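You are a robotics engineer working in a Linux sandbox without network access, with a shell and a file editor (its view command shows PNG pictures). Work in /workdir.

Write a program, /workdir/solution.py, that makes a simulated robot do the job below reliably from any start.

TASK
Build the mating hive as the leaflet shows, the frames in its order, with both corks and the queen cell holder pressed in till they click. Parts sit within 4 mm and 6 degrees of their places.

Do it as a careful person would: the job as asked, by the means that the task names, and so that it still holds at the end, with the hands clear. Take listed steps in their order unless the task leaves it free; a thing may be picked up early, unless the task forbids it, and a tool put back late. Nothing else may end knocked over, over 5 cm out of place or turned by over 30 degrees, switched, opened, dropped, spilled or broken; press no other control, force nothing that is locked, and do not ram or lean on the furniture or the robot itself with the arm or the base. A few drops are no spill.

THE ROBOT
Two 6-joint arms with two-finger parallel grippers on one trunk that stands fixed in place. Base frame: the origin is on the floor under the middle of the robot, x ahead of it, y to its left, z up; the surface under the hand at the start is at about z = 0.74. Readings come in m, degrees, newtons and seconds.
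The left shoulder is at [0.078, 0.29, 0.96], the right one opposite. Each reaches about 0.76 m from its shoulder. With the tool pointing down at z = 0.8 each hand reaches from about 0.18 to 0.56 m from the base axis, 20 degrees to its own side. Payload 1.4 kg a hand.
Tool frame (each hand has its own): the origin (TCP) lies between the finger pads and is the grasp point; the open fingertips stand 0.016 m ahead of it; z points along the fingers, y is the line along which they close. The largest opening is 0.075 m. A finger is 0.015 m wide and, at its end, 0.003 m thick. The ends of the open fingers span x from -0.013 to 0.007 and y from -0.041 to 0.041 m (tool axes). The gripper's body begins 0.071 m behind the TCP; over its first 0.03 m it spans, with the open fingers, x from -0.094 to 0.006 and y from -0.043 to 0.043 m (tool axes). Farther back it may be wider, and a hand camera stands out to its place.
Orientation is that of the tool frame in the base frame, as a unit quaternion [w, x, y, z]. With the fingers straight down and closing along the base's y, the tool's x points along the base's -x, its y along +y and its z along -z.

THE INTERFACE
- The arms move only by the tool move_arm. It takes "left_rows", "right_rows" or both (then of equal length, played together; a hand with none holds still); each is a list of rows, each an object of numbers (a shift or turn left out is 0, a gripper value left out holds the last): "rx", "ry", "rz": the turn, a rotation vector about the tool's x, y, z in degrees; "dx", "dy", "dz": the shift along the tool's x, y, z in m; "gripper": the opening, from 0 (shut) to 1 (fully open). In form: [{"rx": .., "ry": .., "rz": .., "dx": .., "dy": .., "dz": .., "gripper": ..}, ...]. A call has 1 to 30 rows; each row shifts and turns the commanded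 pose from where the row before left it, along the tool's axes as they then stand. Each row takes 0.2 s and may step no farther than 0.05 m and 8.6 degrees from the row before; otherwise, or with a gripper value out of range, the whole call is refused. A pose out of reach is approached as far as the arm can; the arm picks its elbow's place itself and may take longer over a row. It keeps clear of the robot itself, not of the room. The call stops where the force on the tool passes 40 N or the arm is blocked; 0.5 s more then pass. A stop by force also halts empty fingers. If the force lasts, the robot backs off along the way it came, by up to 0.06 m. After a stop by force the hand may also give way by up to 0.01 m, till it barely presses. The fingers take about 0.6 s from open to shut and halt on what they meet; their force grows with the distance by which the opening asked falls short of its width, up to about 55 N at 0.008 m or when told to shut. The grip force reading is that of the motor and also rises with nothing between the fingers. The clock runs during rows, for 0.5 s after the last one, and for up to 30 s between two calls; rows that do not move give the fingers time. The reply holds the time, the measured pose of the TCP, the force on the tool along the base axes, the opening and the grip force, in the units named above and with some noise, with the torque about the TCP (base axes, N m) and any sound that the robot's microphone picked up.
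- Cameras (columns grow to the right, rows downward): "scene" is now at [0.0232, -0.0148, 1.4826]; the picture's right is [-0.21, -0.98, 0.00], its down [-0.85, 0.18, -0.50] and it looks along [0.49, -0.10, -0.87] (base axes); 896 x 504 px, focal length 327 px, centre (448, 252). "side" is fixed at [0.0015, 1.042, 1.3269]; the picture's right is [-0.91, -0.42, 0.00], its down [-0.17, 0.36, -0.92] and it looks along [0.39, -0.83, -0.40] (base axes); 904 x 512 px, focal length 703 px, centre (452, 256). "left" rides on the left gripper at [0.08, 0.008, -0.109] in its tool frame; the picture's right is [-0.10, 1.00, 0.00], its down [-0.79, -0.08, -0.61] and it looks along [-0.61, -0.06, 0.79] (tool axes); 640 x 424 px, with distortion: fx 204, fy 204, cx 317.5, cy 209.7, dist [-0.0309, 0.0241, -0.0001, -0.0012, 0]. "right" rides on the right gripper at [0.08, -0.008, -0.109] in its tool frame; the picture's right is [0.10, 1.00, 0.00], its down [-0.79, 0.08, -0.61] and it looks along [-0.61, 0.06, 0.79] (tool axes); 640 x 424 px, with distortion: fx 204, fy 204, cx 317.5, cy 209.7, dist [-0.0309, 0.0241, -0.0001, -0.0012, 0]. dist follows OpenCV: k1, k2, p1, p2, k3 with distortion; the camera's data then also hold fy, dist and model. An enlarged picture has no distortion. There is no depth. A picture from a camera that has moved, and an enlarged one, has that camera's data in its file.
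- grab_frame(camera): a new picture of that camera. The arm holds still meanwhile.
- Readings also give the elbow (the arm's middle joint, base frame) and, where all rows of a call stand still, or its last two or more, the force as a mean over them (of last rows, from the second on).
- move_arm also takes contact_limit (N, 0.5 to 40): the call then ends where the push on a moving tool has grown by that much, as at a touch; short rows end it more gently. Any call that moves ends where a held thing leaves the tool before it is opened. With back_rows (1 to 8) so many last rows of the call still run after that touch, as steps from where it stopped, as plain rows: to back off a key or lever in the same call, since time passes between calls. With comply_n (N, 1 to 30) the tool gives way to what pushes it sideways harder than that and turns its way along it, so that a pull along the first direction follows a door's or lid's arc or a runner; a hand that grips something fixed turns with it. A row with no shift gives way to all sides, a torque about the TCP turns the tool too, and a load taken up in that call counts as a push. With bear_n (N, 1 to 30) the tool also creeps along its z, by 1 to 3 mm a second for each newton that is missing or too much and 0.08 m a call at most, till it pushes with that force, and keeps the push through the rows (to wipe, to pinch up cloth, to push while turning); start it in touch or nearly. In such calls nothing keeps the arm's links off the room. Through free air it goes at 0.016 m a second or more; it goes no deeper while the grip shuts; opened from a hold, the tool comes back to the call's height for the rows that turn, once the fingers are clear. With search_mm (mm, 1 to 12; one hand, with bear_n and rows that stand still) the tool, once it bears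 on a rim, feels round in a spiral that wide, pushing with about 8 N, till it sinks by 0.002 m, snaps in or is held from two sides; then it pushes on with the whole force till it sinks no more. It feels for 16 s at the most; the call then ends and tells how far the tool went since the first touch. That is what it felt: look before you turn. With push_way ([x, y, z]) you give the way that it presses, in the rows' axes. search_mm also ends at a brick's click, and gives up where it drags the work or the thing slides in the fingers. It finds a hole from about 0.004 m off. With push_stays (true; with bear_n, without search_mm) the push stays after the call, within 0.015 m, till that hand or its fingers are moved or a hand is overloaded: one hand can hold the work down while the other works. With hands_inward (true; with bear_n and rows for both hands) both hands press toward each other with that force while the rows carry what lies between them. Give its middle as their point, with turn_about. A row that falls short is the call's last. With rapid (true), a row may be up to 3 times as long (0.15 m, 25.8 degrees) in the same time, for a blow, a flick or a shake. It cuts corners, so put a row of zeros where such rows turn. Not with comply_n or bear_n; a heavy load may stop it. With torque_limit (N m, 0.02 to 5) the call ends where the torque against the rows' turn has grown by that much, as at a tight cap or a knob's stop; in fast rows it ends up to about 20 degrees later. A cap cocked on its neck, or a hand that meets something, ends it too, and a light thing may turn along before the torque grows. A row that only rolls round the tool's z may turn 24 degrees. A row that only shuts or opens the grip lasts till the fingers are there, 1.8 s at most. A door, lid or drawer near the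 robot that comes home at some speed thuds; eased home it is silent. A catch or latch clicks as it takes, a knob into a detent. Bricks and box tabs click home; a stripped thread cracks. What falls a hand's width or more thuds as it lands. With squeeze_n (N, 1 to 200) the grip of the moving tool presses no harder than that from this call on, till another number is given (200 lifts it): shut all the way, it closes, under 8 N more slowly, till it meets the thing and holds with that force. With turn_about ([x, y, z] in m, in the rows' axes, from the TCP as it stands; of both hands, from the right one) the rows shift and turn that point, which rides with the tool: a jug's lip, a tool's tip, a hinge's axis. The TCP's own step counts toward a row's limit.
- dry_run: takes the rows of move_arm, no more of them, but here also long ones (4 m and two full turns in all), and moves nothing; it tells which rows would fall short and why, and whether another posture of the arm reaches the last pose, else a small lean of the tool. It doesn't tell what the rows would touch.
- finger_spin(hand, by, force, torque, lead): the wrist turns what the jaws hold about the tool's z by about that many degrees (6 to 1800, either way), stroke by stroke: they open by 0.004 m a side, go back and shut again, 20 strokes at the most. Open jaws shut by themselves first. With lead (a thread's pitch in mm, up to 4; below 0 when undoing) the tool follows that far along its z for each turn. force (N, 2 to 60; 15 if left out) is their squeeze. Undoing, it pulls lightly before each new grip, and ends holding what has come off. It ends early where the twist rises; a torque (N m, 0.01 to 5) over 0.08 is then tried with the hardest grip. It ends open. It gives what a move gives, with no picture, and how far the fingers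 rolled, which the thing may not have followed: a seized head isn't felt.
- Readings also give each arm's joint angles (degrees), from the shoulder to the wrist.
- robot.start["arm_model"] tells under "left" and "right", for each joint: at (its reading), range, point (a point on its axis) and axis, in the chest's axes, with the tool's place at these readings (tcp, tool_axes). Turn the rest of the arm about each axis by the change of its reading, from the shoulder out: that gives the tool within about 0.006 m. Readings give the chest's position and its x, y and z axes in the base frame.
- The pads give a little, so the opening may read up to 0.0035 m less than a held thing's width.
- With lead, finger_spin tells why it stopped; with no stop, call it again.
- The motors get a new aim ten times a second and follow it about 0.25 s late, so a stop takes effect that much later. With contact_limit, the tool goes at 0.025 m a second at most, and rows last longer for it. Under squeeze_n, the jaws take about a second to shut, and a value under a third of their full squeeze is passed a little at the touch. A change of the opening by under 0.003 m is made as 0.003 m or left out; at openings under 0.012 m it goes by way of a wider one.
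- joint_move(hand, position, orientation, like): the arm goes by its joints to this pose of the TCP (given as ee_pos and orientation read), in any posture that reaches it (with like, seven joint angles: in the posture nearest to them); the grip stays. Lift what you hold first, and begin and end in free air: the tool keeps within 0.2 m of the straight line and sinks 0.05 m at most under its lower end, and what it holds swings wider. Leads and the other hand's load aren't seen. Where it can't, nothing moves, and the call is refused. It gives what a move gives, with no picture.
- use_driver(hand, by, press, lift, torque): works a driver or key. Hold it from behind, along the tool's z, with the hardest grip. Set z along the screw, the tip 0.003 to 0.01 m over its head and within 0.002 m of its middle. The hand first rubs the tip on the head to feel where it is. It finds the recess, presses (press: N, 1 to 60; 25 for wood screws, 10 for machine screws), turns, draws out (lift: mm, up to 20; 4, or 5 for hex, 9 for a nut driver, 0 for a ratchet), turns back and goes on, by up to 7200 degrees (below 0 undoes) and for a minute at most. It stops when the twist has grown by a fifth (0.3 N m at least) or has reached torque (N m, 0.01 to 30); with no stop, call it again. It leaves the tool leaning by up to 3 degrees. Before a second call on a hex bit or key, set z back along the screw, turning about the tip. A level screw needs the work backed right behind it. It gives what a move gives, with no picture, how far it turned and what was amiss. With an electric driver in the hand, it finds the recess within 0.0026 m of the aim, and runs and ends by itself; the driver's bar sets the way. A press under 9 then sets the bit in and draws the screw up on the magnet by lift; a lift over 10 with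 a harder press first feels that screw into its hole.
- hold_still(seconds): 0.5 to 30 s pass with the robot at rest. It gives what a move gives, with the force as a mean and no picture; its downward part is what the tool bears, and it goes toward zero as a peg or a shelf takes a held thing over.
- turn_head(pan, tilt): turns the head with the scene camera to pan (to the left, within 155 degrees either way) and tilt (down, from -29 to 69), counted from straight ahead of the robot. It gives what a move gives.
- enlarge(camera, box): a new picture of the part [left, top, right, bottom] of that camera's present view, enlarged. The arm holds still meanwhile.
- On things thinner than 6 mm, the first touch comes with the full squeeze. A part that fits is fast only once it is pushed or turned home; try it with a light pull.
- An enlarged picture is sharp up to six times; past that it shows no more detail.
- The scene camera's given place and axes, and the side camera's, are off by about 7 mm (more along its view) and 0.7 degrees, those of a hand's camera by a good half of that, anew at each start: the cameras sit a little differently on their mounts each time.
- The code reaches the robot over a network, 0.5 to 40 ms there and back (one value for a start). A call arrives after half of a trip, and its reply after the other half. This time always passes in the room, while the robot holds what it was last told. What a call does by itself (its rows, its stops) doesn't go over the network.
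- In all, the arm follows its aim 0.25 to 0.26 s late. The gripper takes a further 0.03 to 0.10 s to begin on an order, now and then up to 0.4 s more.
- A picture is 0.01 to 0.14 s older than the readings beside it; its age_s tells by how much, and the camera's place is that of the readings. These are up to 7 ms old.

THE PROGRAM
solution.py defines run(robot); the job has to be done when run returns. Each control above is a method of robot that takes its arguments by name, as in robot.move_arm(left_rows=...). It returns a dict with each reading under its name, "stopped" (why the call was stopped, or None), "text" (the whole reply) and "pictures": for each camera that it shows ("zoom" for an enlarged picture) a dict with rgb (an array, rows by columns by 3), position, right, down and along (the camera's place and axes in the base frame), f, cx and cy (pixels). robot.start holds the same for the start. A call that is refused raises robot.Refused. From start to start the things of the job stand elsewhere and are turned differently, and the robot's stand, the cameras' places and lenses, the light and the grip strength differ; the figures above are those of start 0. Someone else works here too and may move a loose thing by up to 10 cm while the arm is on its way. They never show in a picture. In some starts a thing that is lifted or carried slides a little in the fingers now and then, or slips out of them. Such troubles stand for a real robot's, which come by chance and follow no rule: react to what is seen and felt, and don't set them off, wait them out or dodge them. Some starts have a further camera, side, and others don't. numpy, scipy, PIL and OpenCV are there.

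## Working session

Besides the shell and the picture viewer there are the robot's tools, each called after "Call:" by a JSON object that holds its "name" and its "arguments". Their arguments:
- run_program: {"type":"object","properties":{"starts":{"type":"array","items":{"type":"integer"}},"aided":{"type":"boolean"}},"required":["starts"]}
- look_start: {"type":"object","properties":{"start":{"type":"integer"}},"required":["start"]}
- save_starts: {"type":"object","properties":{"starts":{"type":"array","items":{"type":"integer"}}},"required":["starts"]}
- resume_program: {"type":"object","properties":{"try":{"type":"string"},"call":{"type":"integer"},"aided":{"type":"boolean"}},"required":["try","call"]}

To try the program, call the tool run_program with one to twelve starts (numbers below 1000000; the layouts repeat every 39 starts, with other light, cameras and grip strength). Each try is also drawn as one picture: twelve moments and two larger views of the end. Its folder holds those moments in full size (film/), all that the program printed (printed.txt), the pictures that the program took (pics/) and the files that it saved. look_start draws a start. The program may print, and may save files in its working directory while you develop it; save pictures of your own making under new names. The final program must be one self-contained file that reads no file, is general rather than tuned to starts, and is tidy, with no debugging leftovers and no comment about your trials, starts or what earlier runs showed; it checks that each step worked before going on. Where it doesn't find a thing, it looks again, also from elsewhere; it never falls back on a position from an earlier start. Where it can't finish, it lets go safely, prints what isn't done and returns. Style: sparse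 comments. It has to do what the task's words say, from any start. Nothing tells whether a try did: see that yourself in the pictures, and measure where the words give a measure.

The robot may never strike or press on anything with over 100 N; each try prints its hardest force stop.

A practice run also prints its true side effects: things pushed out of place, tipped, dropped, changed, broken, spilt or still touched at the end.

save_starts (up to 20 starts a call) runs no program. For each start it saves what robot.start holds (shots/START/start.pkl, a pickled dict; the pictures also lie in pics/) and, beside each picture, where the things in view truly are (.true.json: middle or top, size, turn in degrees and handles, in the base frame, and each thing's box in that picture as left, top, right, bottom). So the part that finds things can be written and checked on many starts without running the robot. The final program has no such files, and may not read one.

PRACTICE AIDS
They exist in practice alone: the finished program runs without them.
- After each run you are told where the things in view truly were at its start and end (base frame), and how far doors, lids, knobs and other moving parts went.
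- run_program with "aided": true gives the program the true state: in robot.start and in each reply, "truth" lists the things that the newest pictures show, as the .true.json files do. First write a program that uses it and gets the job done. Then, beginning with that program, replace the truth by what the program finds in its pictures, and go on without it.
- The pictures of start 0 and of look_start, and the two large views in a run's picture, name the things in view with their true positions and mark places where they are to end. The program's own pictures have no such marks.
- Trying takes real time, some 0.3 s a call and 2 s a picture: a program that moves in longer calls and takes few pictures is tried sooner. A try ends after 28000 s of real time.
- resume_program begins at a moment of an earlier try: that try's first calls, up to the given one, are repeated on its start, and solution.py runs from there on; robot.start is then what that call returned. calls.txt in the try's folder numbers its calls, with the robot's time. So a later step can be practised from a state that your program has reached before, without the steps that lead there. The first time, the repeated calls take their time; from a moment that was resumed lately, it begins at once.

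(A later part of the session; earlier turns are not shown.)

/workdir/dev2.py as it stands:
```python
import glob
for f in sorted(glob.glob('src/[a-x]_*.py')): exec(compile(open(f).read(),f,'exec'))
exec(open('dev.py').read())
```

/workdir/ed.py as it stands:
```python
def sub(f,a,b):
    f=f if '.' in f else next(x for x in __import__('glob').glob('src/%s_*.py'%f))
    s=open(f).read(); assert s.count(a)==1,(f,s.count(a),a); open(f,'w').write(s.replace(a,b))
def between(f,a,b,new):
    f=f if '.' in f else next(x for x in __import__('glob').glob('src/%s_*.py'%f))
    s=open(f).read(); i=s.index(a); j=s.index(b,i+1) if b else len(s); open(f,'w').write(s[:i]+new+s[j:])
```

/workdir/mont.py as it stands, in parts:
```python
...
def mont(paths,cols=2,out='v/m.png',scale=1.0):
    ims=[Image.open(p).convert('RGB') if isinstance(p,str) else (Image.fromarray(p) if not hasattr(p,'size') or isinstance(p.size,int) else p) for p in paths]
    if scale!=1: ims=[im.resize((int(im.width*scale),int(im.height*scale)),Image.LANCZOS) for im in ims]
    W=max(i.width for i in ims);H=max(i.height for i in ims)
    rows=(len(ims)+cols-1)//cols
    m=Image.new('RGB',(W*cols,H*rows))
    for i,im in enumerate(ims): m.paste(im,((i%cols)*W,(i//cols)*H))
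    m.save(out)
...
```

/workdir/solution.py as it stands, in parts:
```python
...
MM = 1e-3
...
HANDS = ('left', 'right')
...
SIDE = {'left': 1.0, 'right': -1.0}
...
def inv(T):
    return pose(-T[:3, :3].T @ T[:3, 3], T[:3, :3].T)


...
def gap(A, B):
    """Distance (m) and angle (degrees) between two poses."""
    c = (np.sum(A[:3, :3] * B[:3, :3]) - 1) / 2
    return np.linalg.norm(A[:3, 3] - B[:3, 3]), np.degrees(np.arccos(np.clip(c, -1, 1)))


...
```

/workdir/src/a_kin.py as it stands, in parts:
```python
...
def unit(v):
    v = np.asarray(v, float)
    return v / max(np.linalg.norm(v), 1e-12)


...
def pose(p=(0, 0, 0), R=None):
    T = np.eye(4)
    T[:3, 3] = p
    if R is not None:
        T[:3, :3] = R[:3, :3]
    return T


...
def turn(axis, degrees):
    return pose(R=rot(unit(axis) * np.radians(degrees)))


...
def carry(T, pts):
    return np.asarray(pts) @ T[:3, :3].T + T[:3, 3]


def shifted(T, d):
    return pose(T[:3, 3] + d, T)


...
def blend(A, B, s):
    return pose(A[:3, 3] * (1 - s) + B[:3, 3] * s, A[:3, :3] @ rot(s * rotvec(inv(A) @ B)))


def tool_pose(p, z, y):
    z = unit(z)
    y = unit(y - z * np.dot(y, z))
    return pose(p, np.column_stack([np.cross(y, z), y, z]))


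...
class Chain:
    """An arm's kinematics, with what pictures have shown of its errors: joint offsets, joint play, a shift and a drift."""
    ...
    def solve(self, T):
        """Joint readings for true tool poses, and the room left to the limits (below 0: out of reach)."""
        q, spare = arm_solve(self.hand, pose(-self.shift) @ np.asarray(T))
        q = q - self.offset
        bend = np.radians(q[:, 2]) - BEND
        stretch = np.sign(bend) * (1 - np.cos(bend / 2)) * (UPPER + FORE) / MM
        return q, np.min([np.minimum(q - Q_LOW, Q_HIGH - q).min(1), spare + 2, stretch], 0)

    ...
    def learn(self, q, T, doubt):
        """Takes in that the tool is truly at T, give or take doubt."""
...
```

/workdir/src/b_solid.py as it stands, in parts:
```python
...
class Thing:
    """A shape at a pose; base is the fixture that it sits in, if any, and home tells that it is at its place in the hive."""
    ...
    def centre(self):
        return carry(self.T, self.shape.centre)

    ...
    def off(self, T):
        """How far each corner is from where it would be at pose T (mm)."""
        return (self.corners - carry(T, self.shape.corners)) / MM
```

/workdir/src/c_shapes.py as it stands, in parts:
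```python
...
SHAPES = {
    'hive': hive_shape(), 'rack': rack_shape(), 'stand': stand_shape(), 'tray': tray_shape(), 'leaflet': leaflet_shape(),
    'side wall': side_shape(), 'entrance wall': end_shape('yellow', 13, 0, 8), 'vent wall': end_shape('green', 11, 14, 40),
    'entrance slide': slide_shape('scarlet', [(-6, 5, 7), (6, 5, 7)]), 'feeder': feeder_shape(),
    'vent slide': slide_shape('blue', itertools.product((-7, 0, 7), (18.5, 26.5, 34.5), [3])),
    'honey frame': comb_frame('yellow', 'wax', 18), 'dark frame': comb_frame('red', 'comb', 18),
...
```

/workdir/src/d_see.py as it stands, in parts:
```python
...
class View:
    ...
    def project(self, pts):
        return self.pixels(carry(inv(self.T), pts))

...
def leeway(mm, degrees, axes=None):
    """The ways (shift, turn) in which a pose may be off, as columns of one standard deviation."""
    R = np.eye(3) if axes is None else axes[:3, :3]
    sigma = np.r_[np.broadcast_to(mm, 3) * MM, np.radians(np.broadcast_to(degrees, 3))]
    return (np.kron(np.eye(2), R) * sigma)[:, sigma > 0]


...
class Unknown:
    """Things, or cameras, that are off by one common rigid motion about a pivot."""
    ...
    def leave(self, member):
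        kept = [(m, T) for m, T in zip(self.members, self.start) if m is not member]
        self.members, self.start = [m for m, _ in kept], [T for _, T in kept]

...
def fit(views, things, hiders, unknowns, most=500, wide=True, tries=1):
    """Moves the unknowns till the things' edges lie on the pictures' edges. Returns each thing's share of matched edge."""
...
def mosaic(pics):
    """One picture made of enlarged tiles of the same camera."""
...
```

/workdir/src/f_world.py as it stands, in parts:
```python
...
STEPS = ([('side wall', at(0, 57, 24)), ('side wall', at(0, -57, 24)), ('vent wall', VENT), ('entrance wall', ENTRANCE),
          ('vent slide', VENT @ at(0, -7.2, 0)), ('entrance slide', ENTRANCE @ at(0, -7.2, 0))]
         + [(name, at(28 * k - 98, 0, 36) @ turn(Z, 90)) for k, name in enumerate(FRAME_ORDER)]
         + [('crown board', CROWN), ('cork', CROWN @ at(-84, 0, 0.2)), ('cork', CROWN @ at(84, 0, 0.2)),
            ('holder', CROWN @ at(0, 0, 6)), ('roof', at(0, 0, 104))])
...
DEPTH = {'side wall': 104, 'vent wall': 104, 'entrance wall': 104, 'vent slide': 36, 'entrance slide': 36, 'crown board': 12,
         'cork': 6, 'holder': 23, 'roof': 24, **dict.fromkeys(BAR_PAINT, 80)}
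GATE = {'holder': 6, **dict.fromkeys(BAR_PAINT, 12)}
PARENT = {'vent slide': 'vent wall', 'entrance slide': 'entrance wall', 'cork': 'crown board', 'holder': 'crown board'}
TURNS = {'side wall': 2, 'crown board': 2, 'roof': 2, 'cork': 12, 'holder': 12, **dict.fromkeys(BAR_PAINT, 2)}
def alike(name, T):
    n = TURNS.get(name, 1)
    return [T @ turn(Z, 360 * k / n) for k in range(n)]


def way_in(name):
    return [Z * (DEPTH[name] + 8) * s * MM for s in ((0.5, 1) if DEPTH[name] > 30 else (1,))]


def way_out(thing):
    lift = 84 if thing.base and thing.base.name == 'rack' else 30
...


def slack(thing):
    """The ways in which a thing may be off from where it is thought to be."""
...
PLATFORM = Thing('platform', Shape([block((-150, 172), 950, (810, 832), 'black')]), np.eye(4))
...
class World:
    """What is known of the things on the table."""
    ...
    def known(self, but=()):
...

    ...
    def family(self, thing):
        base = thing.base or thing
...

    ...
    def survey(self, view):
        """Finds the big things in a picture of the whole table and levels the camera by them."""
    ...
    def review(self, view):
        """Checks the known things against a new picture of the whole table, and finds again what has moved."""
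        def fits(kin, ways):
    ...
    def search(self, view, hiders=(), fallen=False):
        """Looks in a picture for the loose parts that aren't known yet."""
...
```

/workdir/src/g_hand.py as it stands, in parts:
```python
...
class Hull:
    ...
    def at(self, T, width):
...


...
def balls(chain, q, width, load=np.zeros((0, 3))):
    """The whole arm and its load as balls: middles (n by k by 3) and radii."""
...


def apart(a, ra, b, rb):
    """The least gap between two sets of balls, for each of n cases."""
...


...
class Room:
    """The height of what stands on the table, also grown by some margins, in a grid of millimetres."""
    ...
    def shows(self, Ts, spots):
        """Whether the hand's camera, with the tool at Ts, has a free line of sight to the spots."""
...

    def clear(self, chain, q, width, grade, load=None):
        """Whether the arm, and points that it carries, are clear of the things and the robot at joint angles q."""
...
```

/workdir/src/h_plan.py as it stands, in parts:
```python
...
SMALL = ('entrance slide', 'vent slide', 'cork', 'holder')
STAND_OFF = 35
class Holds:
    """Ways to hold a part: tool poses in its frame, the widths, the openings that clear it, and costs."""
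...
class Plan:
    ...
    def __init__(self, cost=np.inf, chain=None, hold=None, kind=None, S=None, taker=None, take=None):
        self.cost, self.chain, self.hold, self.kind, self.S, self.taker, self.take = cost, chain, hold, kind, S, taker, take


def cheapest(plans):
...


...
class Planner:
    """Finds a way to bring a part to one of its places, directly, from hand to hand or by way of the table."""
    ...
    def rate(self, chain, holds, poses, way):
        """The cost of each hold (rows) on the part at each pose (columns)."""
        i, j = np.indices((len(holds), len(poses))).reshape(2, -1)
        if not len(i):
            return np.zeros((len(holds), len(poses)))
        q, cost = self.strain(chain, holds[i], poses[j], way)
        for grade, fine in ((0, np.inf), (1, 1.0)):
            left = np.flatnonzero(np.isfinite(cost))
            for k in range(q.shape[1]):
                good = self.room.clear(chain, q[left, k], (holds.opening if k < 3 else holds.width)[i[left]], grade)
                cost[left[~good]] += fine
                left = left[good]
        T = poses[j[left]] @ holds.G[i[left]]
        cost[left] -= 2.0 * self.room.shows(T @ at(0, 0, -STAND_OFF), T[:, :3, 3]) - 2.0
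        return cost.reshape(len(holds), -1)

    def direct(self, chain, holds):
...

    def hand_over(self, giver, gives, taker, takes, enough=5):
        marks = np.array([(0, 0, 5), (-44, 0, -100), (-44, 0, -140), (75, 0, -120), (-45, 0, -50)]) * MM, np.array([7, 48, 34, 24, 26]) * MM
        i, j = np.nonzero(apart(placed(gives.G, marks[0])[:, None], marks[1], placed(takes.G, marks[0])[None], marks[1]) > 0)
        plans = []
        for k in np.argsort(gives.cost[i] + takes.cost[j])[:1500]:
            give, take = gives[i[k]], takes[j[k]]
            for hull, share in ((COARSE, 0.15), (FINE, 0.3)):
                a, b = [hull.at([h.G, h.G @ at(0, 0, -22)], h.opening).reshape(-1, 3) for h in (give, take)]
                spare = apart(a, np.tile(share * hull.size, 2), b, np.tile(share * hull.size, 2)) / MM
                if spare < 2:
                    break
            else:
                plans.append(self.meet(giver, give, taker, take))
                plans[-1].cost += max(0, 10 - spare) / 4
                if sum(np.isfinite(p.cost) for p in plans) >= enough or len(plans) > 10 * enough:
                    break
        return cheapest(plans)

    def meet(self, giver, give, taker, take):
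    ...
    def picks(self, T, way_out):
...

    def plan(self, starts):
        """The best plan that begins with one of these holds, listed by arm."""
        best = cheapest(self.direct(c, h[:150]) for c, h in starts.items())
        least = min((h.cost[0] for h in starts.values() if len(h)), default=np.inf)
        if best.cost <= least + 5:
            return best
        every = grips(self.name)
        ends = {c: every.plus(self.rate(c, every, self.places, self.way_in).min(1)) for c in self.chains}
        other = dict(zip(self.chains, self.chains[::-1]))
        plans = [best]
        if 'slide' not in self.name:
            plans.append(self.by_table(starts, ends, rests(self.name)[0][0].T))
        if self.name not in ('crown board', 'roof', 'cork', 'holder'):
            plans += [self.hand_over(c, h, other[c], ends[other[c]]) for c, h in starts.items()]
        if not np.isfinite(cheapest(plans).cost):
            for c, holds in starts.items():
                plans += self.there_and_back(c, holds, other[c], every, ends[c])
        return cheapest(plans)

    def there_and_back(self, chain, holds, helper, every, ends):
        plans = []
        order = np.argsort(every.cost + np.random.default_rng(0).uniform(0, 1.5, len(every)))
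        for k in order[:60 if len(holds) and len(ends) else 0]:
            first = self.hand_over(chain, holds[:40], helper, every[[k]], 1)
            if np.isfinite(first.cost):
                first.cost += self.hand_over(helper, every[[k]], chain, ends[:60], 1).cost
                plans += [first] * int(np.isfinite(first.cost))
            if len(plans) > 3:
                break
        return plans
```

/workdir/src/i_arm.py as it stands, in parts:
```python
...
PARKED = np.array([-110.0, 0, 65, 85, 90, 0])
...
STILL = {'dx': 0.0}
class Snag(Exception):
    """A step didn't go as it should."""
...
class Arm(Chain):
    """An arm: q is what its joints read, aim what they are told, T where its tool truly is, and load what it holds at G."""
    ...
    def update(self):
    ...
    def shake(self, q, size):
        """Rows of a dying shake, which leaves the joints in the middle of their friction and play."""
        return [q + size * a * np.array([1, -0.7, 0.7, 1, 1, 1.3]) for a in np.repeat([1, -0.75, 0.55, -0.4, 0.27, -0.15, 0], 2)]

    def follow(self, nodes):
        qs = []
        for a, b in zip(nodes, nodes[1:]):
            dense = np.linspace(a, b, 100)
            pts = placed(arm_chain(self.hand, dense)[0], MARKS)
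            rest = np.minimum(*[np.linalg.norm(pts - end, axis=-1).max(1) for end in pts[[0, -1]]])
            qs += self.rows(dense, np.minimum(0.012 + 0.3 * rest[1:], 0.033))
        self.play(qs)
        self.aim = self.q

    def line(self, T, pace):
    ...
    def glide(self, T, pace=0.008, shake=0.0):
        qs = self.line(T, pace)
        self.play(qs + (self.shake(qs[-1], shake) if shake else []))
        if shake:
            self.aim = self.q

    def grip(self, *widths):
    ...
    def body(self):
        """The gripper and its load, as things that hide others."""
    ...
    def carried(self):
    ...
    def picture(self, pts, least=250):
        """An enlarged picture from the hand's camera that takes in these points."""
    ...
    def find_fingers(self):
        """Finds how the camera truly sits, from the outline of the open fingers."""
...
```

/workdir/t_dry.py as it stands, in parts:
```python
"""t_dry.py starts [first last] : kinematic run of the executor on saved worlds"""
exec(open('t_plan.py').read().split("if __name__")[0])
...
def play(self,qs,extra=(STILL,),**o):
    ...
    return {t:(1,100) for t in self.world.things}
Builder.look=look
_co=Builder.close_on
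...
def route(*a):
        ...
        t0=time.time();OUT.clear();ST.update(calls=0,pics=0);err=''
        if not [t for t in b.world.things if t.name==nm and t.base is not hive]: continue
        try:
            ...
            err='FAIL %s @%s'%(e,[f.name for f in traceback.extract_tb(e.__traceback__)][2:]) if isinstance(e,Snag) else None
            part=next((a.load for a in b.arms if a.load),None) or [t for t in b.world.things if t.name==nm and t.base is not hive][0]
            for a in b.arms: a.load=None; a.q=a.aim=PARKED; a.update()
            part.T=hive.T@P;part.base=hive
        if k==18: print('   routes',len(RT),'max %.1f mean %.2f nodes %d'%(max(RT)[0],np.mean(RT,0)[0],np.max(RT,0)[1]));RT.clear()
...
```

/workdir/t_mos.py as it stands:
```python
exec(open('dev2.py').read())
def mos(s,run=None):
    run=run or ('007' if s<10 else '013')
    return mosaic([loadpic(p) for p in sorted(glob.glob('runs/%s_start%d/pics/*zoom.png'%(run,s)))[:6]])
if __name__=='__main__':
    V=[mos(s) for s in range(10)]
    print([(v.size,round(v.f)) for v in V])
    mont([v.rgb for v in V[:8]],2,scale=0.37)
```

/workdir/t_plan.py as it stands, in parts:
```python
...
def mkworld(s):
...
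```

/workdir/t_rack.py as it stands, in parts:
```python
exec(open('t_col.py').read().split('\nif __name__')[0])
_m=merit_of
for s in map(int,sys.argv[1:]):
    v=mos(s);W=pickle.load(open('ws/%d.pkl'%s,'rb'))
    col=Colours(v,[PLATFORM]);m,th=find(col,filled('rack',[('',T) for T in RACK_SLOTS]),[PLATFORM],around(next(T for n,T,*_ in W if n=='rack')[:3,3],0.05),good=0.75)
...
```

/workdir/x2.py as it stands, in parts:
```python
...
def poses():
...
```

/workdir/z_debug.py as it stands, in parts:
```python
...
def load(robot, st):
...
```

```bash
cd /workdir && python3 - <<'EOF'
from ed import *
sub('h','''        T = poses[j[left]] @ holds.G[i[left]]
        cost[left] -= 2.0 * self.room.shows(T @ at(0, 0, -STAND_OFF), T[:, :3, 3]) - 2.0
''','''        left = np.flatnonzero(np.isfinite(cost))
        T = poses[j[left]] @ holds.G[i[left]]
        cost[left] += 2.0 * ~self.room.shows(T @ at(0, 0, -STAND_OFF), T[:, :3, 3])
''')
sub('h',"self.take = cost, chain, hold, kind, S, taker, take\n","self.take = cost, chain, hold, kind, S, taker, take\n        self.then = None\n")
sub('h','''            else:
                plans.append(self.meet(giver, give, taker, take))''','''            else:
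                plans.append(self.meet(giver, give, taker, take))''')
sub('h','''                plans += self.there_and_back(c, holds, other[c], every, ends[c])
        return cheapest(plans)
''','''                plans += self.there_and_back(c, holds, other[c], every, ends[c])
        best = cheapest(plans)
        last = best.then or best
        if last.kind == 'hand over':
            last.then = self.direct(last.taker, last.take[None])
        return best
''')
sub('h',"                first.cost += self.hand_over(helper, every[[k]], chain, ends[:60], 1).cost\n","                first.then = self.hand_over(helper, every[[k]], chain, ends[:60], 1)\n                first.cost += first.then.cost\n")
sub('i',"    def follow(self, nodes):","    def follow(self, nodes, shake):")
sub('i',"        self.play(qs)\n        self.aim = self.q\n","        self.play(qs + self.shake(qs[-1], shake))\n        self.aim = self.q\n")
sub('i',"for a in np.repeat([1, -0.75, 0.55, -0.4, 0.27, -0.15, 0], 2)]","for a in np.repeat([1, -0.75, 0.55, -0.4, 0.27, -0.15, 0], 2) if size]")
sub('i',"        self.play(qs + (self.shake(qs[-1], shake) if shake else []))","        self.play(qs + self.shake(qs[-1], shake))")
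EOF
cat > src/j_job.py <<'EOF'


# ---------------------------------------------------------------- moving and looking

class Hands:
    """The two arms in the world of things."""

    def __init__(self, robot):
        self.robot, self.world = robot, World()
        self.arms = [Arm(robot, hand) for hand in HANDS]
        self.arms[0].other, self.arms[1].other = self.arms[::-1]

    def room(self, but=()):
        return self.world.room([arm.load for arm in self.arms] + list(but))

    def go(self, arm, q, shake=0.0):
        other = arm.other
        nodes = route(arm, self.room(), arm.q, q, arm.width, arm.carried(), balls(other, other.q, other.width, other.carried()))
        arm.follow([arm.aim] + nodes[1:], shake)

    def reach(self, arm, T, shake=0.0):
        q, spare = arm.solve(T)
        if spare[0] < -4:
            raise Snag('out of reach of the %s arm' % arm.hand)
        self.go(arm, q[0], shake)

    def park(self, arm):
        if arm.load is None and np.abs(arm.q - PARKED).max() > 5:
            self.go(arm, PARKED)

    def overview(self):
        for arm in self.arms:
            self.park(arm)
        self.robot.turn_head(pan=-8, tilt=57)
        view = mosaic([self.robot.enlarge(camera='scene', box=[left, top, left + 304, top + 171])['pictures']['zoom']
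                       for top in (84, 249) for left in (0, 296, 592)])
        view.T = view.told @ self.world.level
        return view

    def vantage(self, arm, part, T):
        """A pose well clear of everything, from which the hand sees a part that it is to grip at T."""
        back, up = np.array(list(itertools.product((45, 60, 80, 105), (0, 20, 45, 75, 110)))).T
        Ts = np.array([shifted(T @ at(0, 0, -b), Z * u * MM) for b, u in zip(back, up)])
        q, spare = arm.solve(Ts)
        room, other = self.room(), arm.other
        near = apart(*balls(arm, q, arm.width), *balls(other, other.q, other.width, other.carried()))
        cost = (np.hypot(back, up) + 100 * ~self.room([part]).shows(Ts, T[None, :3, 3]) + 80 * ~room.clear(arm, q, arm.width, 3)
                + 200 * ~room.clear(arm, q, arm.width, 2) + 80 * (near < 0.02) + 1000 * (spare < 0))
        return Ts[cost.argmin()] if cost.min() < 500 else T @ at(0, 0, -STAND_OFF)

    @staticmethod
    def focus(arm, part, T):
        corners = np.vstack([part.corners, carry(T, part.shape.corners)])
        tips = carry(arm.T, np.array([(0, 40, 16), (0, -40, 16), (20, 0, 50)]) * MM)
        return np.vstack([corners[(corners - arm.T[:3, 3]) @ arm.T[:3, 0] > -0.04], tips])

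    def look(self, arm, pts, target=None, ways=None):
        """Looks at some points and corrects the arms, the load and the things. Returns how well each thing fits."""
        view, world, other = arm.picture(pts), self.world, arm.other
        own, others = arm.body(), other.body()
        fixed = [t for t in world.known([arm.load, other.load]) if t.name != 'leaflet']
        near = [t for t in fixed if np.linalg.norm(t.centre - pts.mean(0)) < t.shape.radius + 0.5 * np.linalg.norm(np.ptp(pts, axis=0)) + 0.2]
        everything = near + own + others + [world['leaflet'], PLATFORM]

        def match(things, unknowns, most=500, wide=True):
            return fit([view], things, [t for t in everything if t and t not in things], unknowns, most, wide, 3 if wide else 1)

        eye = Unknown([view] + own, arm.T[:3, 3], arm.ways(arm.q))
        match(near, [eye], 200)
        unknowns = [eye] + [Unknown(world.family(b), b.centre, slack(b) / 2) for b in near if b.base is None and b is not target]
        if target is not None and target is other.load:
            unknowns.append(Unknown(others, other.T[:3, 3], np.hstack([other.ways(other.q), leeway(3, 1)])))
            match([target], unknowns[-1:])
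        elif target is not None:
            for u in unknowns:
                u.leave(target)
            ways = slack(target) if ways is None else ways
            kin = [t for t in world.family(target) if t not in own] if target.base is None else [target]
            match(kin, [Unknown(kin, target.centre, ways)])
            unknowns.append(Unknown(kin, target.centre, ways / 2))
        shares = match(near + [target] * (target is not None and target not in near), unknowns, wide=False)
        if arm.load is not None:
            part, tool = arm.load, own[2].T
            ways = np.hstack([leeway((3, 0.4, 3), (0.7, 4, 0.7), tool), leeway(0, (0, 0, 3 * (part.name in ROUND)), part.T)])
            held = Unknown([part], tool[:3, 3], ways)
            shares.update(match([part], [held], 700))
            if shares[part][0] < 0.45:
                first, slid = (shares[part], part.T), Unknown([part], tool[:3, 3], ways * 3)
                shares.update(match([part], [slid], 700))
                if shares[part][0] < 0.6:
                    shares[part], part.T = first
            arm.G = inv(part.T) @ tool
        if target is not None and target is other.load:
            other.learn(other.q, others[2].T, unknowns[-1].doubt)
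        arm.learn(arm.q, own[2].T, eye.doubt)
        arm.update()
        other.update()
        return shares

    def calibrate(self, arm):
        self.park(arm.other)
        x, side = self.world['hive'].T[0, 3], SIDE[arm.hand]
        down = turn(Y, 180)
        arm.grip(0.075)
        for k, T in enumerate((pose((0.5 * x + 0.09, 0.2 * side, 1.0), down),
                               pose((x - 0.12, -0.08 + 0.2 * side, 0.98), turn(Z, -45 * side) @ turn(Y, -15) @ down),
                               pose((x - 0.1, -0.08 + 0.16 * side, 0.97), turn(Z, 10 * side) @ turn(Y, -25) @ down))):
            self.reach(arm, T)
            if k == 0:
                arm.find_fingers()
            self.look(arm, carry(arm.T, [(0.08, 0.3, 0.2), (0.08, -0.3, 0.2), (0, 0, 0.016)]))


# ---------------------------------------------------------------- taking and setting

class Handler(Hands):
    def close_on(self, arm, part, hold):
        """Brings the open fingers round a part by sight and shuts them. Returns the tool's pose in the part's frame."""
        def see(least):
            share, n = self.look(arm, self.focus(arm, part, part.T), part)[part]
            if share < least and n >= 20 or not part.sure and share < 0.55:
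                part.sure = part is arm.other.load
                raise Snag('the %s is not where it was' % part.name)
            part.sure = True

        def wanted(back=0):
            return part.T @ hold.G @ at(0, 0, -back)

        arm.opening = hold.opening
        arm.grip(hold.opening)
        self.reach(arm, self.vantage(arm, part, wanted()))
        see(0.45)
        self.reach(arm, wanted(STAND_OFF), 0.5)
        see(0.3)
        room = (hold.opening - hold.width) / 2
        if abs((inv(wanted()) @ arm.T)[1, 3]) > 0.4 * room or room < 4 * MM:
            arm.glide(wanted(0.8 * STAND_OFF), shake=0.5)
            see(0.3)
        for _ in range(3):
            arm.glide(wanted())
            see(0.2)
            if gap(arm.T, wanted())[0] < 2.5 * MM:
                break
        if gap(arm.T, wanted())[0] > 6 * MM:
            raise Snag('the fingers do not get round the %s' % part.name)
        G = inv(part.T) @ arm.T
        arm.grip(hold.width + 2 * MM, hold.width - 3 * MM, 0, 0)
        if not -5 * MM < arm.width - hold.width < 4 * MM:
            raise Snag('the fingers missed the %s' % part.name)
        y = unit(G[:3, 1] * (1, 1, 0)) if part.name in ROUND and abs(hold.G[2, 1]) < 0.5 else hold.G[:3, 1]
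        return tool_pose(G[:3, 3] + y * ((hold.G[:3, 3] - G[:3, 3]) @ y), G[:3, 2] - y * (G[:3, 2] @ y), y)

    def see_load(self, arm, T=None, target=None, ways=None):
        """Looks at the load, and at the place that it is to go to, and checks that it is still held as planned."""
        part = arm.load
        share, n = self.look(arm, self.focus(arm, part, part.T if T is None else T), target, ways)[part]
        if share < 0.25 and n >= 30 and arm.width < arm.hold.width - 2 * MM:
            arm.lost = True
            raise Snag('the %s is not in the hand' % part.name)
        shift, angle = gap(arm.G, arm.hold.G)
        if shift > 7 * MM or angle > 8 and part.name not in ROUND:
            arm.hold = Holds(arm.G, arm.hold.width, arm.hold.opening, 0)
            raise Snag('the %s has slid in the fingers' % part.name)

    def pick(self, arm, part, hold):
        self.park(arm.other)
        way = way_out(part)
        arm.G = self.close_on(arm, part, hold)
        arm.load, arm.hold, arm.source, part.base = part, hold, (part.base, part.T), None
        arm.glide(shifted(arm.T, way[-1]))
        self.see_load(arm)

    def let_go(self, arm):
        hold = arm.hold
        arm.glide(arm.T)
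        arm.load, arm.opening = None, hold.opening
        arm.grip(hold.width + 2 * MM, hold.opening)
        arm.glide(arm.T @ at(0, 0, -STAND_OFF))

    def hand_over(self, arm, plan):
        part, taker = arm.load, plan.taker
        self.reach(arm, plan.S @ arm.G)
        self.see_load(arm)
        taker.G = self.close_on(taker, part, plan.take)
        taker.load, taker.hold, taker.source = part, plan.take, arm.source
        self.let_go(arm)
        self.park(arm)
        self.see_load(taker)

    def set_down(self, arm, S):
        part = arm.load
        self.reach(arm, shifted(S, 0.03 * Z) @ arm.G)
        self.see_load(arm, S)
        arm.glide(shifted(S, 0.006 * Z) @ arm.G)
        arm.glide(shifted(S, -0.004 * Z) @ arm.G, 0.002)
        self.let_go(arm)
        part.T = S
        part.sure = self.look(arm, self.focus(arm, part, S), part)[part][0] > 0.55

    def insert(self, arm, parent, local):
        """Brings the load over its place, feels it into its guides and lowers it home."""
        part = arm.load
        name, gate = part.name, GATE.get(part.name, DEPTH[part.name])
        lean = 1.2 * ('slide' in name)

        def place(height=0.0, x=0.0, y=0.0):
            return parent.T @ local @ at(x, y, height)

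        def see():
            self.see_load(arm, place(), parent)

        def above():
            return part.off(place())[:, 2].max()

        def wiggle(heights, size, lean):
            path = [place(h, size * np.sin(k * 0.41), lean + size * np.sin(k * np.pi / 3)) for k, h in enumerate(heights)]
            arm.play(list(arm.solve(np.array(path + [place(heights[-1], 0, lean)]) @ arm.G)[0]))

        hovers = [place(DEPTH[name] + h, 0, -8 * lean) @ arm.G for h in (25, 17, 10)]
        self.reach(arm, next((T for T in hovers if arm.solve(T)[1][0] > 0), hovers[-1]))
        see()
        if gate < DEPTH[name]:
            arm.glide(place(DEPTH[name] + 6) @ arm.G)
        for attempt in range(4):
            for _ in range(3):
                arm.glide(place(gate + 4, 0, -2 * lean) @ arm.G, shake=0.5)
                see()
                if np.abs(part.off(place(gate + 4, 0, -2 * lean))[:, :2]).max() < 2:
                    break
            if name in PRESSED:
                break
            wiggle(np.maximum(gate + 3 - np.arange(22 + 6 * attempt), gate - 6), 2.0 + 0.9 * attempt, lean)
            see()
            if above() < gate - 2:
                break
        else:
            raise Snag('the %s does not go in' % name)
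        if name in PRESSED:
            self.press(arm)
        for attempt in range(8 * (name not in PRESSED)):
            goal = max(above() - 25, -4)
            arm.glide(place(goal) @ arm.G, 0.005)
            if above() < 2.5:
                break
            if goal < 0 or above() > goal + 6:
                see()
                if above() < 2.5 + attempt * (goal < 0):
                    break
                wiggle([max(above() - 6, -4)] * 15, 2, 0)
        self.let_go(arm)
        self.confirm(arm, part, place)

    def press(self, arm):
        said = arm.play([], [STILL] * 10, bear_n=25, search_mm=4, push_way=(-arm.T[2, :3]).tolist())
        arm.aim = arm.q
        return 'click' in said

    def confirm(self, arm, part, place):
        """Checks by sight that a part which was let go sits at its place."""
        doubt = 2 + np.abs(part.off(place())).max() / 3
        part.T, part.base = blend(part.T, place(), 0.6), self.world['hive']
        share, n = self.look(arm, self.focus(arm, part, place()), part, leeway((doubt / 2, doubt / 2, doubt), (1, 1, 0.5)))[part]
        if n >= 20 and (share < 0.3 or share > 0.55 and np.abs(part.off(place())).max() > 4):
            part.sure = share > 0.55
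            raise Snag('the %s does not sit at its place' % part.name)
        part.T, part.home = place(), True
EOF
cat > src/k_build.py <<'EOF'


# ---------------------------------------------------------------- the work

class Builder(Handler):
    def planner(self, part, place):
        return Planner(self.arms, self.room([part]), part.name, alike(part.name, place), way_in(part.name), self.world.top())

    def bring(self, part, parent, local):
        for _ in range(4):
            planner = self.planner(part, parent.T @ local)
            arm = next((a for a in self.arms if a.load is part), None)
            plan = planner.plan(planner.picks(part.T, way_out(part)) if arm is None else {arm: arm.hold[None]})
            if not np.isfinite(plan.cost):
                raise Snag('no way to handle the %s' % part.name)
            seen = parent.T
            if arm is None:
                arm = plan.chain
                self.pick(arm, part, plan.hold)
            while plan.kind == 'hand over':
                self.hand_over(arm, plan)
                arm, plan = plan.taker, plan.then
            if plan.kind == 'place':
                return self.insert(arm, parent, inv(seen) @ plan.S)
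            if plan.kind == 'set down':
                self.set_down(arm, plan.S)
        raise Snag('the %s does not come within reach' % part.name)

    def begin(self):
        for arm in self.arms:
            arm.glide(shifted(arm.T, Z * max(0, 1.0 - arm.T[2, 3])))
        view = self.overview()
        self.world.survey(view)
        self.world.search(view)
        for arm in self.arms:
            self.calibrate(arm)

    def withdraw(self, arm):
        """Draws a hand, with what it holds, out from between the things."""
        part = arm.load
        if part is not None and (arm.lost or arm.width < arm.hold.width - 5 * MM or arm.other.load is part and arm.force[2] > 99):
            arm.load, part.sure, (part.base, part.T) = None, False, arm.source
        if arm.load is None and np.abs(arm.q - PARKED).max() > 5:
            arm.grip(max(arm.width, arm.opening))
            arm.glide(arm.T @ at(0, 0, -STAND_OFF))
        elif arm.load is not None:
            room = self.room()
            lifts = [shifted(arm.T, Z * h * MM) for h in range(0, 140, 10)]
            q, spare = arm.solve(lifts)
            done = room.clear(arm, q, arm.width, 1, arm.carried()) | (np.roll(spare, -1) < -2)
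            arm.glide(lifts[done.argmax() if done.any() else -1], 0.005)

    def recover(self):
        """Clears the hands away and takes stock."""
        for arm in sorted(self.arms, key=lambda a: a.load is not None):
            self.withdraw(arm)
            self.park(arm)
        holder = next((a for a in self.arms if a.load), None)
        if holder is None:
            self.world.review(self.overview())
        else:
            self.see_load(holder, None, self.world['hive'], slack(self.world['hive']) * 3)

    def step(self, name, local):
        troubled = False
        for _ in range(8):
            try:
                if troubled:
                    self.recover()
                return self.try_step(name, local)
            except Snag as snag:
                troubled, reason = True, snag
        raise reason

    def try_step(self, name, local):
        world, hive = self.world, self.world['hive']
        parts = [a.load for a in self.arms if a.load] or [t for t in world.known() if t.name == name and not t.home]
        if not parts:
            raise Snag('the %s is not to be seen' % name)
        part = min(parts, key=lambda t: np.linalg.norm(t.centre - carry(hive.T @ local, 0 * Z)) + (t.base is not hive and not t.sure))
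        parent = world[PARENT.get(name, 'hive')]
        if parent is not hive:
            local = inv(dict(STEPS)[parent.name]) @ local
            if parent.name == 'crown board' and parent.T[:3, 0] @ hive.T[:3, 0] < 0:
                local = turn(Z, 180) @ local
        self.bring(part, parent, local)

    def build(self):
        self.begin()
        for name, local in STEPS:
            self.step(name, local)


def run(robot):
    Builder(robot).build()
EOF
python3 - <<'EOF'
from ed import *
sub('f',"PARENT = {","PRESSED, ROUND = ('cork', 'holder'), ('cork', 'holder', 'crown board')\nPARENT = {")
sub('k'," or arm.other.load is part and arm.force[2] > 99","")
sub('t_dry.py',"        if not [t for t in b.world.things if t.name==nm and t.base is not hive]: continue","        if not [t for t in b.world.things if t.name==nm and not t.home]: continue")
sub('t_dry.py',"[t for t in b.world.things if t.name==nm and t.base is not hive][0]","[t for t in b.world.things if t.name==nm and not t.home][0]")
sub('t_dry.py',"part.T=hive.T@P;part.base=hive","part.T=hive.T@P;part.base=hive;part.home=True")
sub('t_dry.py',"Builder.look=look","Hands.look=look")
EOF
export OMP_NUM_THREADS=1 OPENBLAS_NUM_THREADS=1; python3 t_world.py 17 1 18; time (python3 t_dry.py 0,1,2,3,4,5,6,7,8,9 > v/p1.txt 2>&1 & python3 t_dry.py 10,11,12,13,14,15,16,17,18,19 > v/p2.txt 2>&1; wait); cat v/p1.txt v/p2.txt | grep -v routes | cut -c1-200
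```

```text
17 hive [ 542. -181.] -89 err [ 0.6 -8.1  0. ] [2.7 1.1 0.3] missing [] unsure [] 12s
1 hive [ 439. -180.] -90 err [  1.9 -10.1   0.3] [0.6 0.4 1.2] missing ['cork'] unsure ['holder'] 11s
18 hive [ 443. -142.] -90 err [-4.5 -1.   0.2] [2.2 6.  0.7] missing ['cork'] unsure ['holder'] 14s
== start 0 [ 0.54 -0.13]
cork           R(1,-1,18)y place 1.8 t14 r22 13 7 0.4s FAIL the cork does not sit at its place @['bring', 'insert', 'confirm']
holder         L(0,0,9)y set down 7.8 > L(3,0,11)y place 2.4 t59 r20 30 13 1.3s FAIL the holder does not sit at its place @['bring', 'insert', 'confirm']
== start 1 [ 0.44 -0.18]
cork           R(-1,1,18)y place 2.9 t15 r18 14 7 0.6s FAIL the cork does not sit at its place @['bring', 'insert', 'confirm']
holder         NONE 0 0 0.5s FAIL no way to handle the holder @['bring']
== start 2 [ 0.49 -0.14]
cork           NONE 0 0 0.1s FAIL no way to handle the cork @['bring']
cork           NONE 0 0 0.1s FAIL no way to handle the cork @['bring']
holder         L(1,0,8)y set down 8.7 > L(3,0,11)y place 2.3 t45 r36 30 13 1.7s FAIL the holder does not sit at its place @['bring', 'insert', 'confirm']
== start 3 [ 0.45 -0.15]
vent slide     NONE 0 0 0.1s FAIL no way to handle the vent slide @['bring']
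entrance slide NONE 0 0 0.1s FAIL no way to handle the entrance slide @['bring']
cork           R(0,2,17)x place 2.1 t30 r13 13 7 0.5s FAIL the cork does not sit at its place @['bring', 'insert', 'confirm']
cork           R(0,0,18)x place 0.9 t0 r20 14 7 0.6s FAIL the cork does not sit at its place @['bring', 'insert', 'confirm']
holder         NONE 0 0 0.1s FAIL no way to handle the holder @['bring']
== start 4 [ 0.44 -0.25]
entrance slide NONE 0 0 0.2s FAIL no way to handle the entrance slide @['bring']
cork           R(-1,-1,18)x place 2.8 t15 r20 14 7 0.6s FAIL the cork does not sit at its place @['bring', 'insert', 'confirm']
cork           R(0,0,18)x place 0.7 t0 r25 13 7 0.4s FAIL the cork does not sit at its place @['bring', 'insert', 'confirm']
holder         R(3,0,11)y set down 9.1 > R(3,0,11)y place 2.3 t45 r36 28 13 1.5s FAIL the holder does not sit at its place @['bring', 'insert', 'confirm']
== start 5 [ 0.49 -0.28]
cork           NONE 0 0 0.1s FAIL no way to handle the cork @['bring']
cork           NONE 0 0 0.1s FAIL no way to handle the cork @['bring']
holder         R(4,0,10)y set down 11.7 > L(5,0,10)y place 6.0 t75 r20 32 14 1.8s FAIL the holder does not sit at its place @['bring', 'insert', 'confirm']
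roof           NONE 0 0 0.0s FAIL no way to handle the roof @['bring']
== start 6 [ 0.57 -0.19]
vent wall      NONE 0 0 0.0s FAIL no way to handle the vent wall @['bring']
entrance slide NONE 0 0 0.1s FAIL no way to handle the entrance slide @['bring']
cork           R(1,0,18)y place 2.0 t14 r13 12 7 0.5s FAIL the cork does not sit at its place @['bring', 'insert', 'confirm']
holder         NONE 0 0 0.1s FAIL no way to handle the holder @['bring']
roof           NONE 0 0 0.0s FAIL no way to handle the roof @['bring']
== start 7 [ 0.49 -0.15]
vent slide     NONE 0 0 0.1s FAIL no way to handle the vent slide @['bring']
cork           R(-1,-1,18)y place 1.8 t15 r23 14 7 0.5s FAIL the cork does not sit at its place @['bring', 'insert', 'confirm']
cork           R(0,0,18)x place 0.7 t0 r19 13 7 0.5s FAIL the cork does not sit at its place @['bring', 'insert', 'confirm']
== start 8 [ 0.44 -0.14]
entrance slide NONE 0 0 0.2s FAIL no way to handle the entrance slide @['bring']
cork           R(0,0,18)x place 1.7 t0 r20 14 7 0.5s FAIL the cork does not sit at its place @['bring', 'insert', 'confirm']
holder         NONE 0 0 0.5s FAIL no way to handle the holder @['bring']
== start 9 [ 0.6  -0.19]
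vent slide     NONE 0 0 0.1s FAIL no way to handle the vent slide @['bring']
cork           R(1,2,17)x place 2.0 t30 r16 12 7 0.5s FAIL the cork does not sit at its place @['bring', 'insert', 'confirm']
cork           R(1,-2,17)x place 2.0 t30 r39 14 7 0.4s FAIL the cork does not sit at its place @['bring', 'insert', 'confirm']
holder         R(3,0,11)y place 2.4 t60 r69 16 7 0.4s FAIL the holder does not sit at its place @['bring', 'insert', 'confirm']
roof           NONE 0 0 0.0s FAIL no way to handle the roof @['bring']
== start 10 [ 0.54 -0.19]
cork           R(1,-1,18)x place 1.9 t15 r13 13 7 0.6s FAIL the cork does not sit at its place @['bring', 'insert', 'confirm']
cork           R(0,-2,17)x place 2.0 t30 r57 13 7 0.3s FAIL the cork does not sit at its place @['bring', 'insert', 'confirm']
holder         NONE 0 0 0.1s FAIL no way to handle the holder @['bring']
== start 11 [ 0.45 -0.09]
cork           L(1,1,18)y place 1.8 t15 r16 16 7 0.6s FAIL the cork does not sit at its place @['bring', 'insert', 'confirm']
cork           R(0,0,18)y place 0.7 t0 r20 14 7 0.5s FAIL the cork does not sit at its place @['bring', 'insert', 'confirm']
== start 12 [ 0.44 -0.14]
vent slide     NONE 0 0 0.1s FAIL no way to handle the vent slide @['bring']
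holder         NONE 0 0 0.1s FAIL no way to handle the holder @['bring']
== start 13 [ 0.44 -0.24]
cork           R(0,0,18)x place 0.7 t0 r23 13 7 0.5s FAIL the cork does not sit at its place @['bring', 'insert', 'confirm']
cork           R(0,0,18)x place 0.7 t0 r23 13 7 0.4s FAIL the cork does not sit at its place @['bring', 'insert', 'confirm']
holder         R(5,0,11)y place 7.4 t59 r40 16 8 0.5s FAIL the holder does not sit at its place @['bring', 'insert', 'confirm']
== start 14 [ 0.48 -0.2 ]
cork           NONE 0 0 0.1s FAIL no way to handle the cork @['bring']
cork           NONE 0 0 0.1s FAIL no way to handle the cork @['bring']
holder         L(4,0,10)y set down 9.4 > L(5,0,11)y place 3.7 t60 r54 31 14 1.6s FAIL the holder does not sit at its place @['bring', 'insert', 'confirm']
== start 15 [ 0.44 -0.08]
vent slide     NONE 0 0 0.1s FAIL no way to handle the vent slide @['bring']
entrance slide NONE 0 0 0.1s FAIL no way to handle the entrance slide @['bring']
cork           R(1,0,18)y place 1.8 t14 r16 13 7 0.5s FAIL the cork does not sit at its place @['bring', 'insert', 'confirm']
cork           R(0,0,18)x place 0.7 t0 r21 14 7 0.5s FAIL the cork does not sit at its place @['bring', 'insert', 'confirm']
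holder         NONE 0 0 0.1s FAIL no way to handle the holder @['bring']
== start 16 [ 0.44 -0.14]
entrance slide NONE 0 0 0.1s FAIL no way to handle the entrance slide @['bring']
cork           R(1,1,19)y place 2.1 t15 r24 14 8 0.5s FAIL the cork does not sit at its place @['bring', 'insert', 'confirm']
cork           R(0,0,18)x place 0.7 t0 r21 14 7 0.4s FAIL the cork does not sit at its place @['bring', 'insert', 'confirm']
holder         R(0,0,9)y set down 12.7 > R(2,0,12)y place 3.3 t30 r23 27 13 1.1s FAIL the holder does not sit at its place @['bring', 'insert', 'confirm']
== start 17 [ 0.54 -0.18]
entrance slide NONE 0 0 0.0s FAIL no way to handle the entrance slide @['bring']
cork           NONE 0 0 0.1s FAIL no way to handle the cork @['bring']
cork           R(1,0,18)y place 1.8 t14 r24 13 7 0.5s FAIL the cork does not sit at its place @['bring', 'insert', 'confirm']
holder         R(4,0,7)y set down 9.1 > R(3,0,11)y place 2.3 t44 r71 29 13 1.5s FAIL the holder does not sit at its place @['bring', 'insert', 'confirm']
roof           NONE 0 0 0.0s FAIL no way to handle the roof @['bring']
== start 18 [ 0.44 -0.14]
holder         NONE 0 0 0.5s FAIL no way to handle the holder @['bring']
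== start 19 [ 0.43 -0.25]
entrance slide NONE 0 0 0.1s FAIL no way to handle the entrance slide @['bring']
cork           R(0,1,19)x place 3.1 t15 r25 14 8 0.5s FAIL the cork does not sit at its place @['bring', 'insert', 'confirm']
cork           R(0,0,18)x place 1.7 t0 r22 14 7 0.4s FAIL the cork does not sit at its place @['bring', 'insert', 'confirm']
holder         NONE 0 0 0.5s FAIL no way to handle the holder @['bring']
real	2m45.800s
user	5m17.673s
sys	0m3.780s
```

```bash
cd /workdir && cat > t_small.py <<'EOF'
exec(open('t_plan.py').read().split("if __name__")[0])
for s in map(int,sys.argv[1].split(',')):
    w=mkworld(s);chains=[Chain(h) for h in HANDS];hive=w['hive']
    parts=[t for t in w.things if t.name in SMALL]
    def info(part,room):
        pl=Planner(chains,room,part.name,[np.eye(4)],[],w.top());st=pl.picks(part.T,way_out(part))
        return '%3d %4.1f'%(sum(len(h) for h in st.values()),min([h.cost[0] for h in st.values() if len(h)],default=99))
    first={p:(info(p,Room([])),info(p,Room([PLATFORM])),info(p,w.room([p]))) for p in parts}
    for name,P in STEPS:
        c=[t for t in w.things if t.name==name and not t.home]
        if not c: continue
        p=c[0]
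        if p in parts:
            now=info(p,w.room([p]))
            if float(now.split()[1])>4.5: print('%2d %-14s'%(s,name),(p.centre*1e3).round(),'rel',((p.centre-hive.T[:3,3])[:2]*1e3).round(),'up',p.T[2,:3].round(1),'| free',first[p][0],'| plat',first[p][1],'| first',first[p][2],'| then',now,'' if p.sure else 'UNSURE',flush=True)
        p.T=hive.T@P;p.base=hive;p.home=True
EOF
export OMP_NUM_THREADS=1 OPENBLAS_NUM_THREADS=1; python3 t_small.py 0,1,2,3,4,5,6,7,8,9 > v/p1.txt 2>&1 & python3 t_small.py 10,11,12,13,14,15,16,17,18,19 > v/p2.txt 2>&1; wait; cat v/p1.txt v/p2.txt | sed -E 's/\. / /g; s/ +/ /g; s/\.\]/]/g'
```

```text
 2 cork [ 600 -261 750] rel [ 108 -119] up [-0 -0 1] | free 50 0.4 | plat 50 0.4 | first 0 99.0 | then 0 99.0 
 2 cork [621 -8 751] rel [129 134] up [0 0 1] | free 20 0.8 | plat 20 0.8 | first 0 99.0 | then 0 99.0 
 3 vent slide [ 210 -258 744] rel [-236 -112] up [-0 0.9 0.3] | free 119 0.8 | plat 0 99.0 | first 0 99.0 | then 0 99.0 
 3 entrance slide [331 -98 754] rel [-115 48] up [-0.1 1 0.2] | free 207 0.8 | plat 145 0.8 | first 93 0.8 | then 0 99.0 
 3 holder [ 195 -416 750] rel [-250 -270] up [ 1 -0 0.1] | free 9 0.7 | plat 0 99.0 | first 0 99.0 | then 0 99.0 
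 5 cork [ 607 -370 750] rel [114 -86] up [-0 0 1] | free 36 0.6 | plat 36 0.6 | first 2 3.2 | then 0 99.0 
 6 holder [ 697 -222 750] rel [124 -30] up [ 1 -0 0.1] | free 1 3.5 | plat 1 3.5 | first 0 99.0 | then 0 99.0 
 7 vent slide [ 648 -143 744] rel [158 2] up [0 0.9 0.4] | free 17 1.1 | plat 17 1.1 | first 10 1.1 | then 0 99.0 
 8 entrance slide [ 213 -117 740] rel [-227 19] up [-0 0.9 0.4] | free 83 1.2 | plat 0 99.0 | first 0 99.0 | then 0 99.0 
10 holder [432 -93 749] rel [-103 102] up [ 1 -0 0.1] | free 33 0.7 | plat 33 0.7 | first 0 99.0 | then 0 99.0 
12 vent slide [ 200 -227 744] rel [-239 -90] up [-0 0.9 0.4] | free 105 0.8 | plat 0 99.0 | first 0 99.0 | then 0 99.0 
12 holder [591 -44 748] rel [151 93] up [ 1 -0 0.1] | free 3 1.9 | plat 3 1.9 | first 2 1.9 | then 0 99.0 
13 holder [ 335 -128 751] rel [-107 108] up [ 1 -0 0.1] | free 46 0.4 | plat 46 0.4 | first 1 5.8 | then 1 5.8 
14 cork [ 371 -125 750] rel [-105 80] up [ 0 -0 1] | free 218 0.4 | plat 206 0.4 | first 13 0.7 | then 0 99.0 
15 vent slide [558 -7 744] rel [120 73] up [0 0.9 0.4] | free 23 1.1 | plat 23 1.1 | first 16 1.1 | then 0 99.0 
15 entrance slide [ 237 -134 741] rel [-201 -55] up [-0 0.9 0.5] | free 71 0.8 | plat 46 0.8 | first 0 99.0 | then 0 99.0 
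15 holder [212 -14 751] rel [-225 65] up [ 1 -0 0.2] | free 61 0.4 | plat 29 0.4 | first 0 99.0 | then 0 99.0 
16 entrance slide [ 573 -210 743] rel [138 -66] up [0 0.9 0.4] | free 34 0.8 | plat 34 0.8 | first 4 1.9 | then 0 99.0 
17 entrance slide [ 656 -311 744] rel [ 114 -130] up [-0 0.9 0.4] | free 0 99.0 | plat 0 99.0 | first 0 99.0 | then 0 99.0 
17 cork [ 650 -206 750] rel [108 -25] up [-0 0 1] | free 18 0.6 | plat 18 0.6 | first 9 0.6 | then 0 99.0 
19 entrance slide [ 202 -201 741] rel [-229 51] up [0 0.9 0.4] | free 50 0.8 | plat 1 4.0 | first 0 99.0 | then 0 99.0 
```

```bash
cd /workdir && cat > t_zoom.py <<'EOF'
exec(open('t_col.py').read().split('\nif __name__')[0])
ims=[]
for s in map(int,sys.argv[1:]):
    v=mos(s);W=pickle.load(open('ws/%d.pkl'%s,'rb'));row=[]
    T0=next(T for n,T,*_ in W if n=='hive')
    for n,T,b,sure in W:
        if n in SMALL:
            t=Thing(n,SHAPES[n],T);u,w=v.project(t.centre[None])[0].astype(int)
            im=np.zeros((120,120,3),np.uint8);c=np.pad(v.rgb,((60,60),(60,60),(0,0)))[w:w+120,u:u+120];im=cv2.resize(c,(180,180),interpolation=cv2.INTER_CUBIC)
            cv2.putText(im,'%d %s%s'%(s,n[:8],'' if sure else '?'),(2,12),0,0.45,(255,255,255));row.append(im)
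    ims+=row+[np.zeros((180,180,3),np.uint8)]*(5-len(row))
mont(ims,10)
EOF
python3 t_zoom.py 0 1 2 3 4 5 6 7 8 9 10 11 12 13 14 15 16 17 18 19
```

```text
(no output)
```

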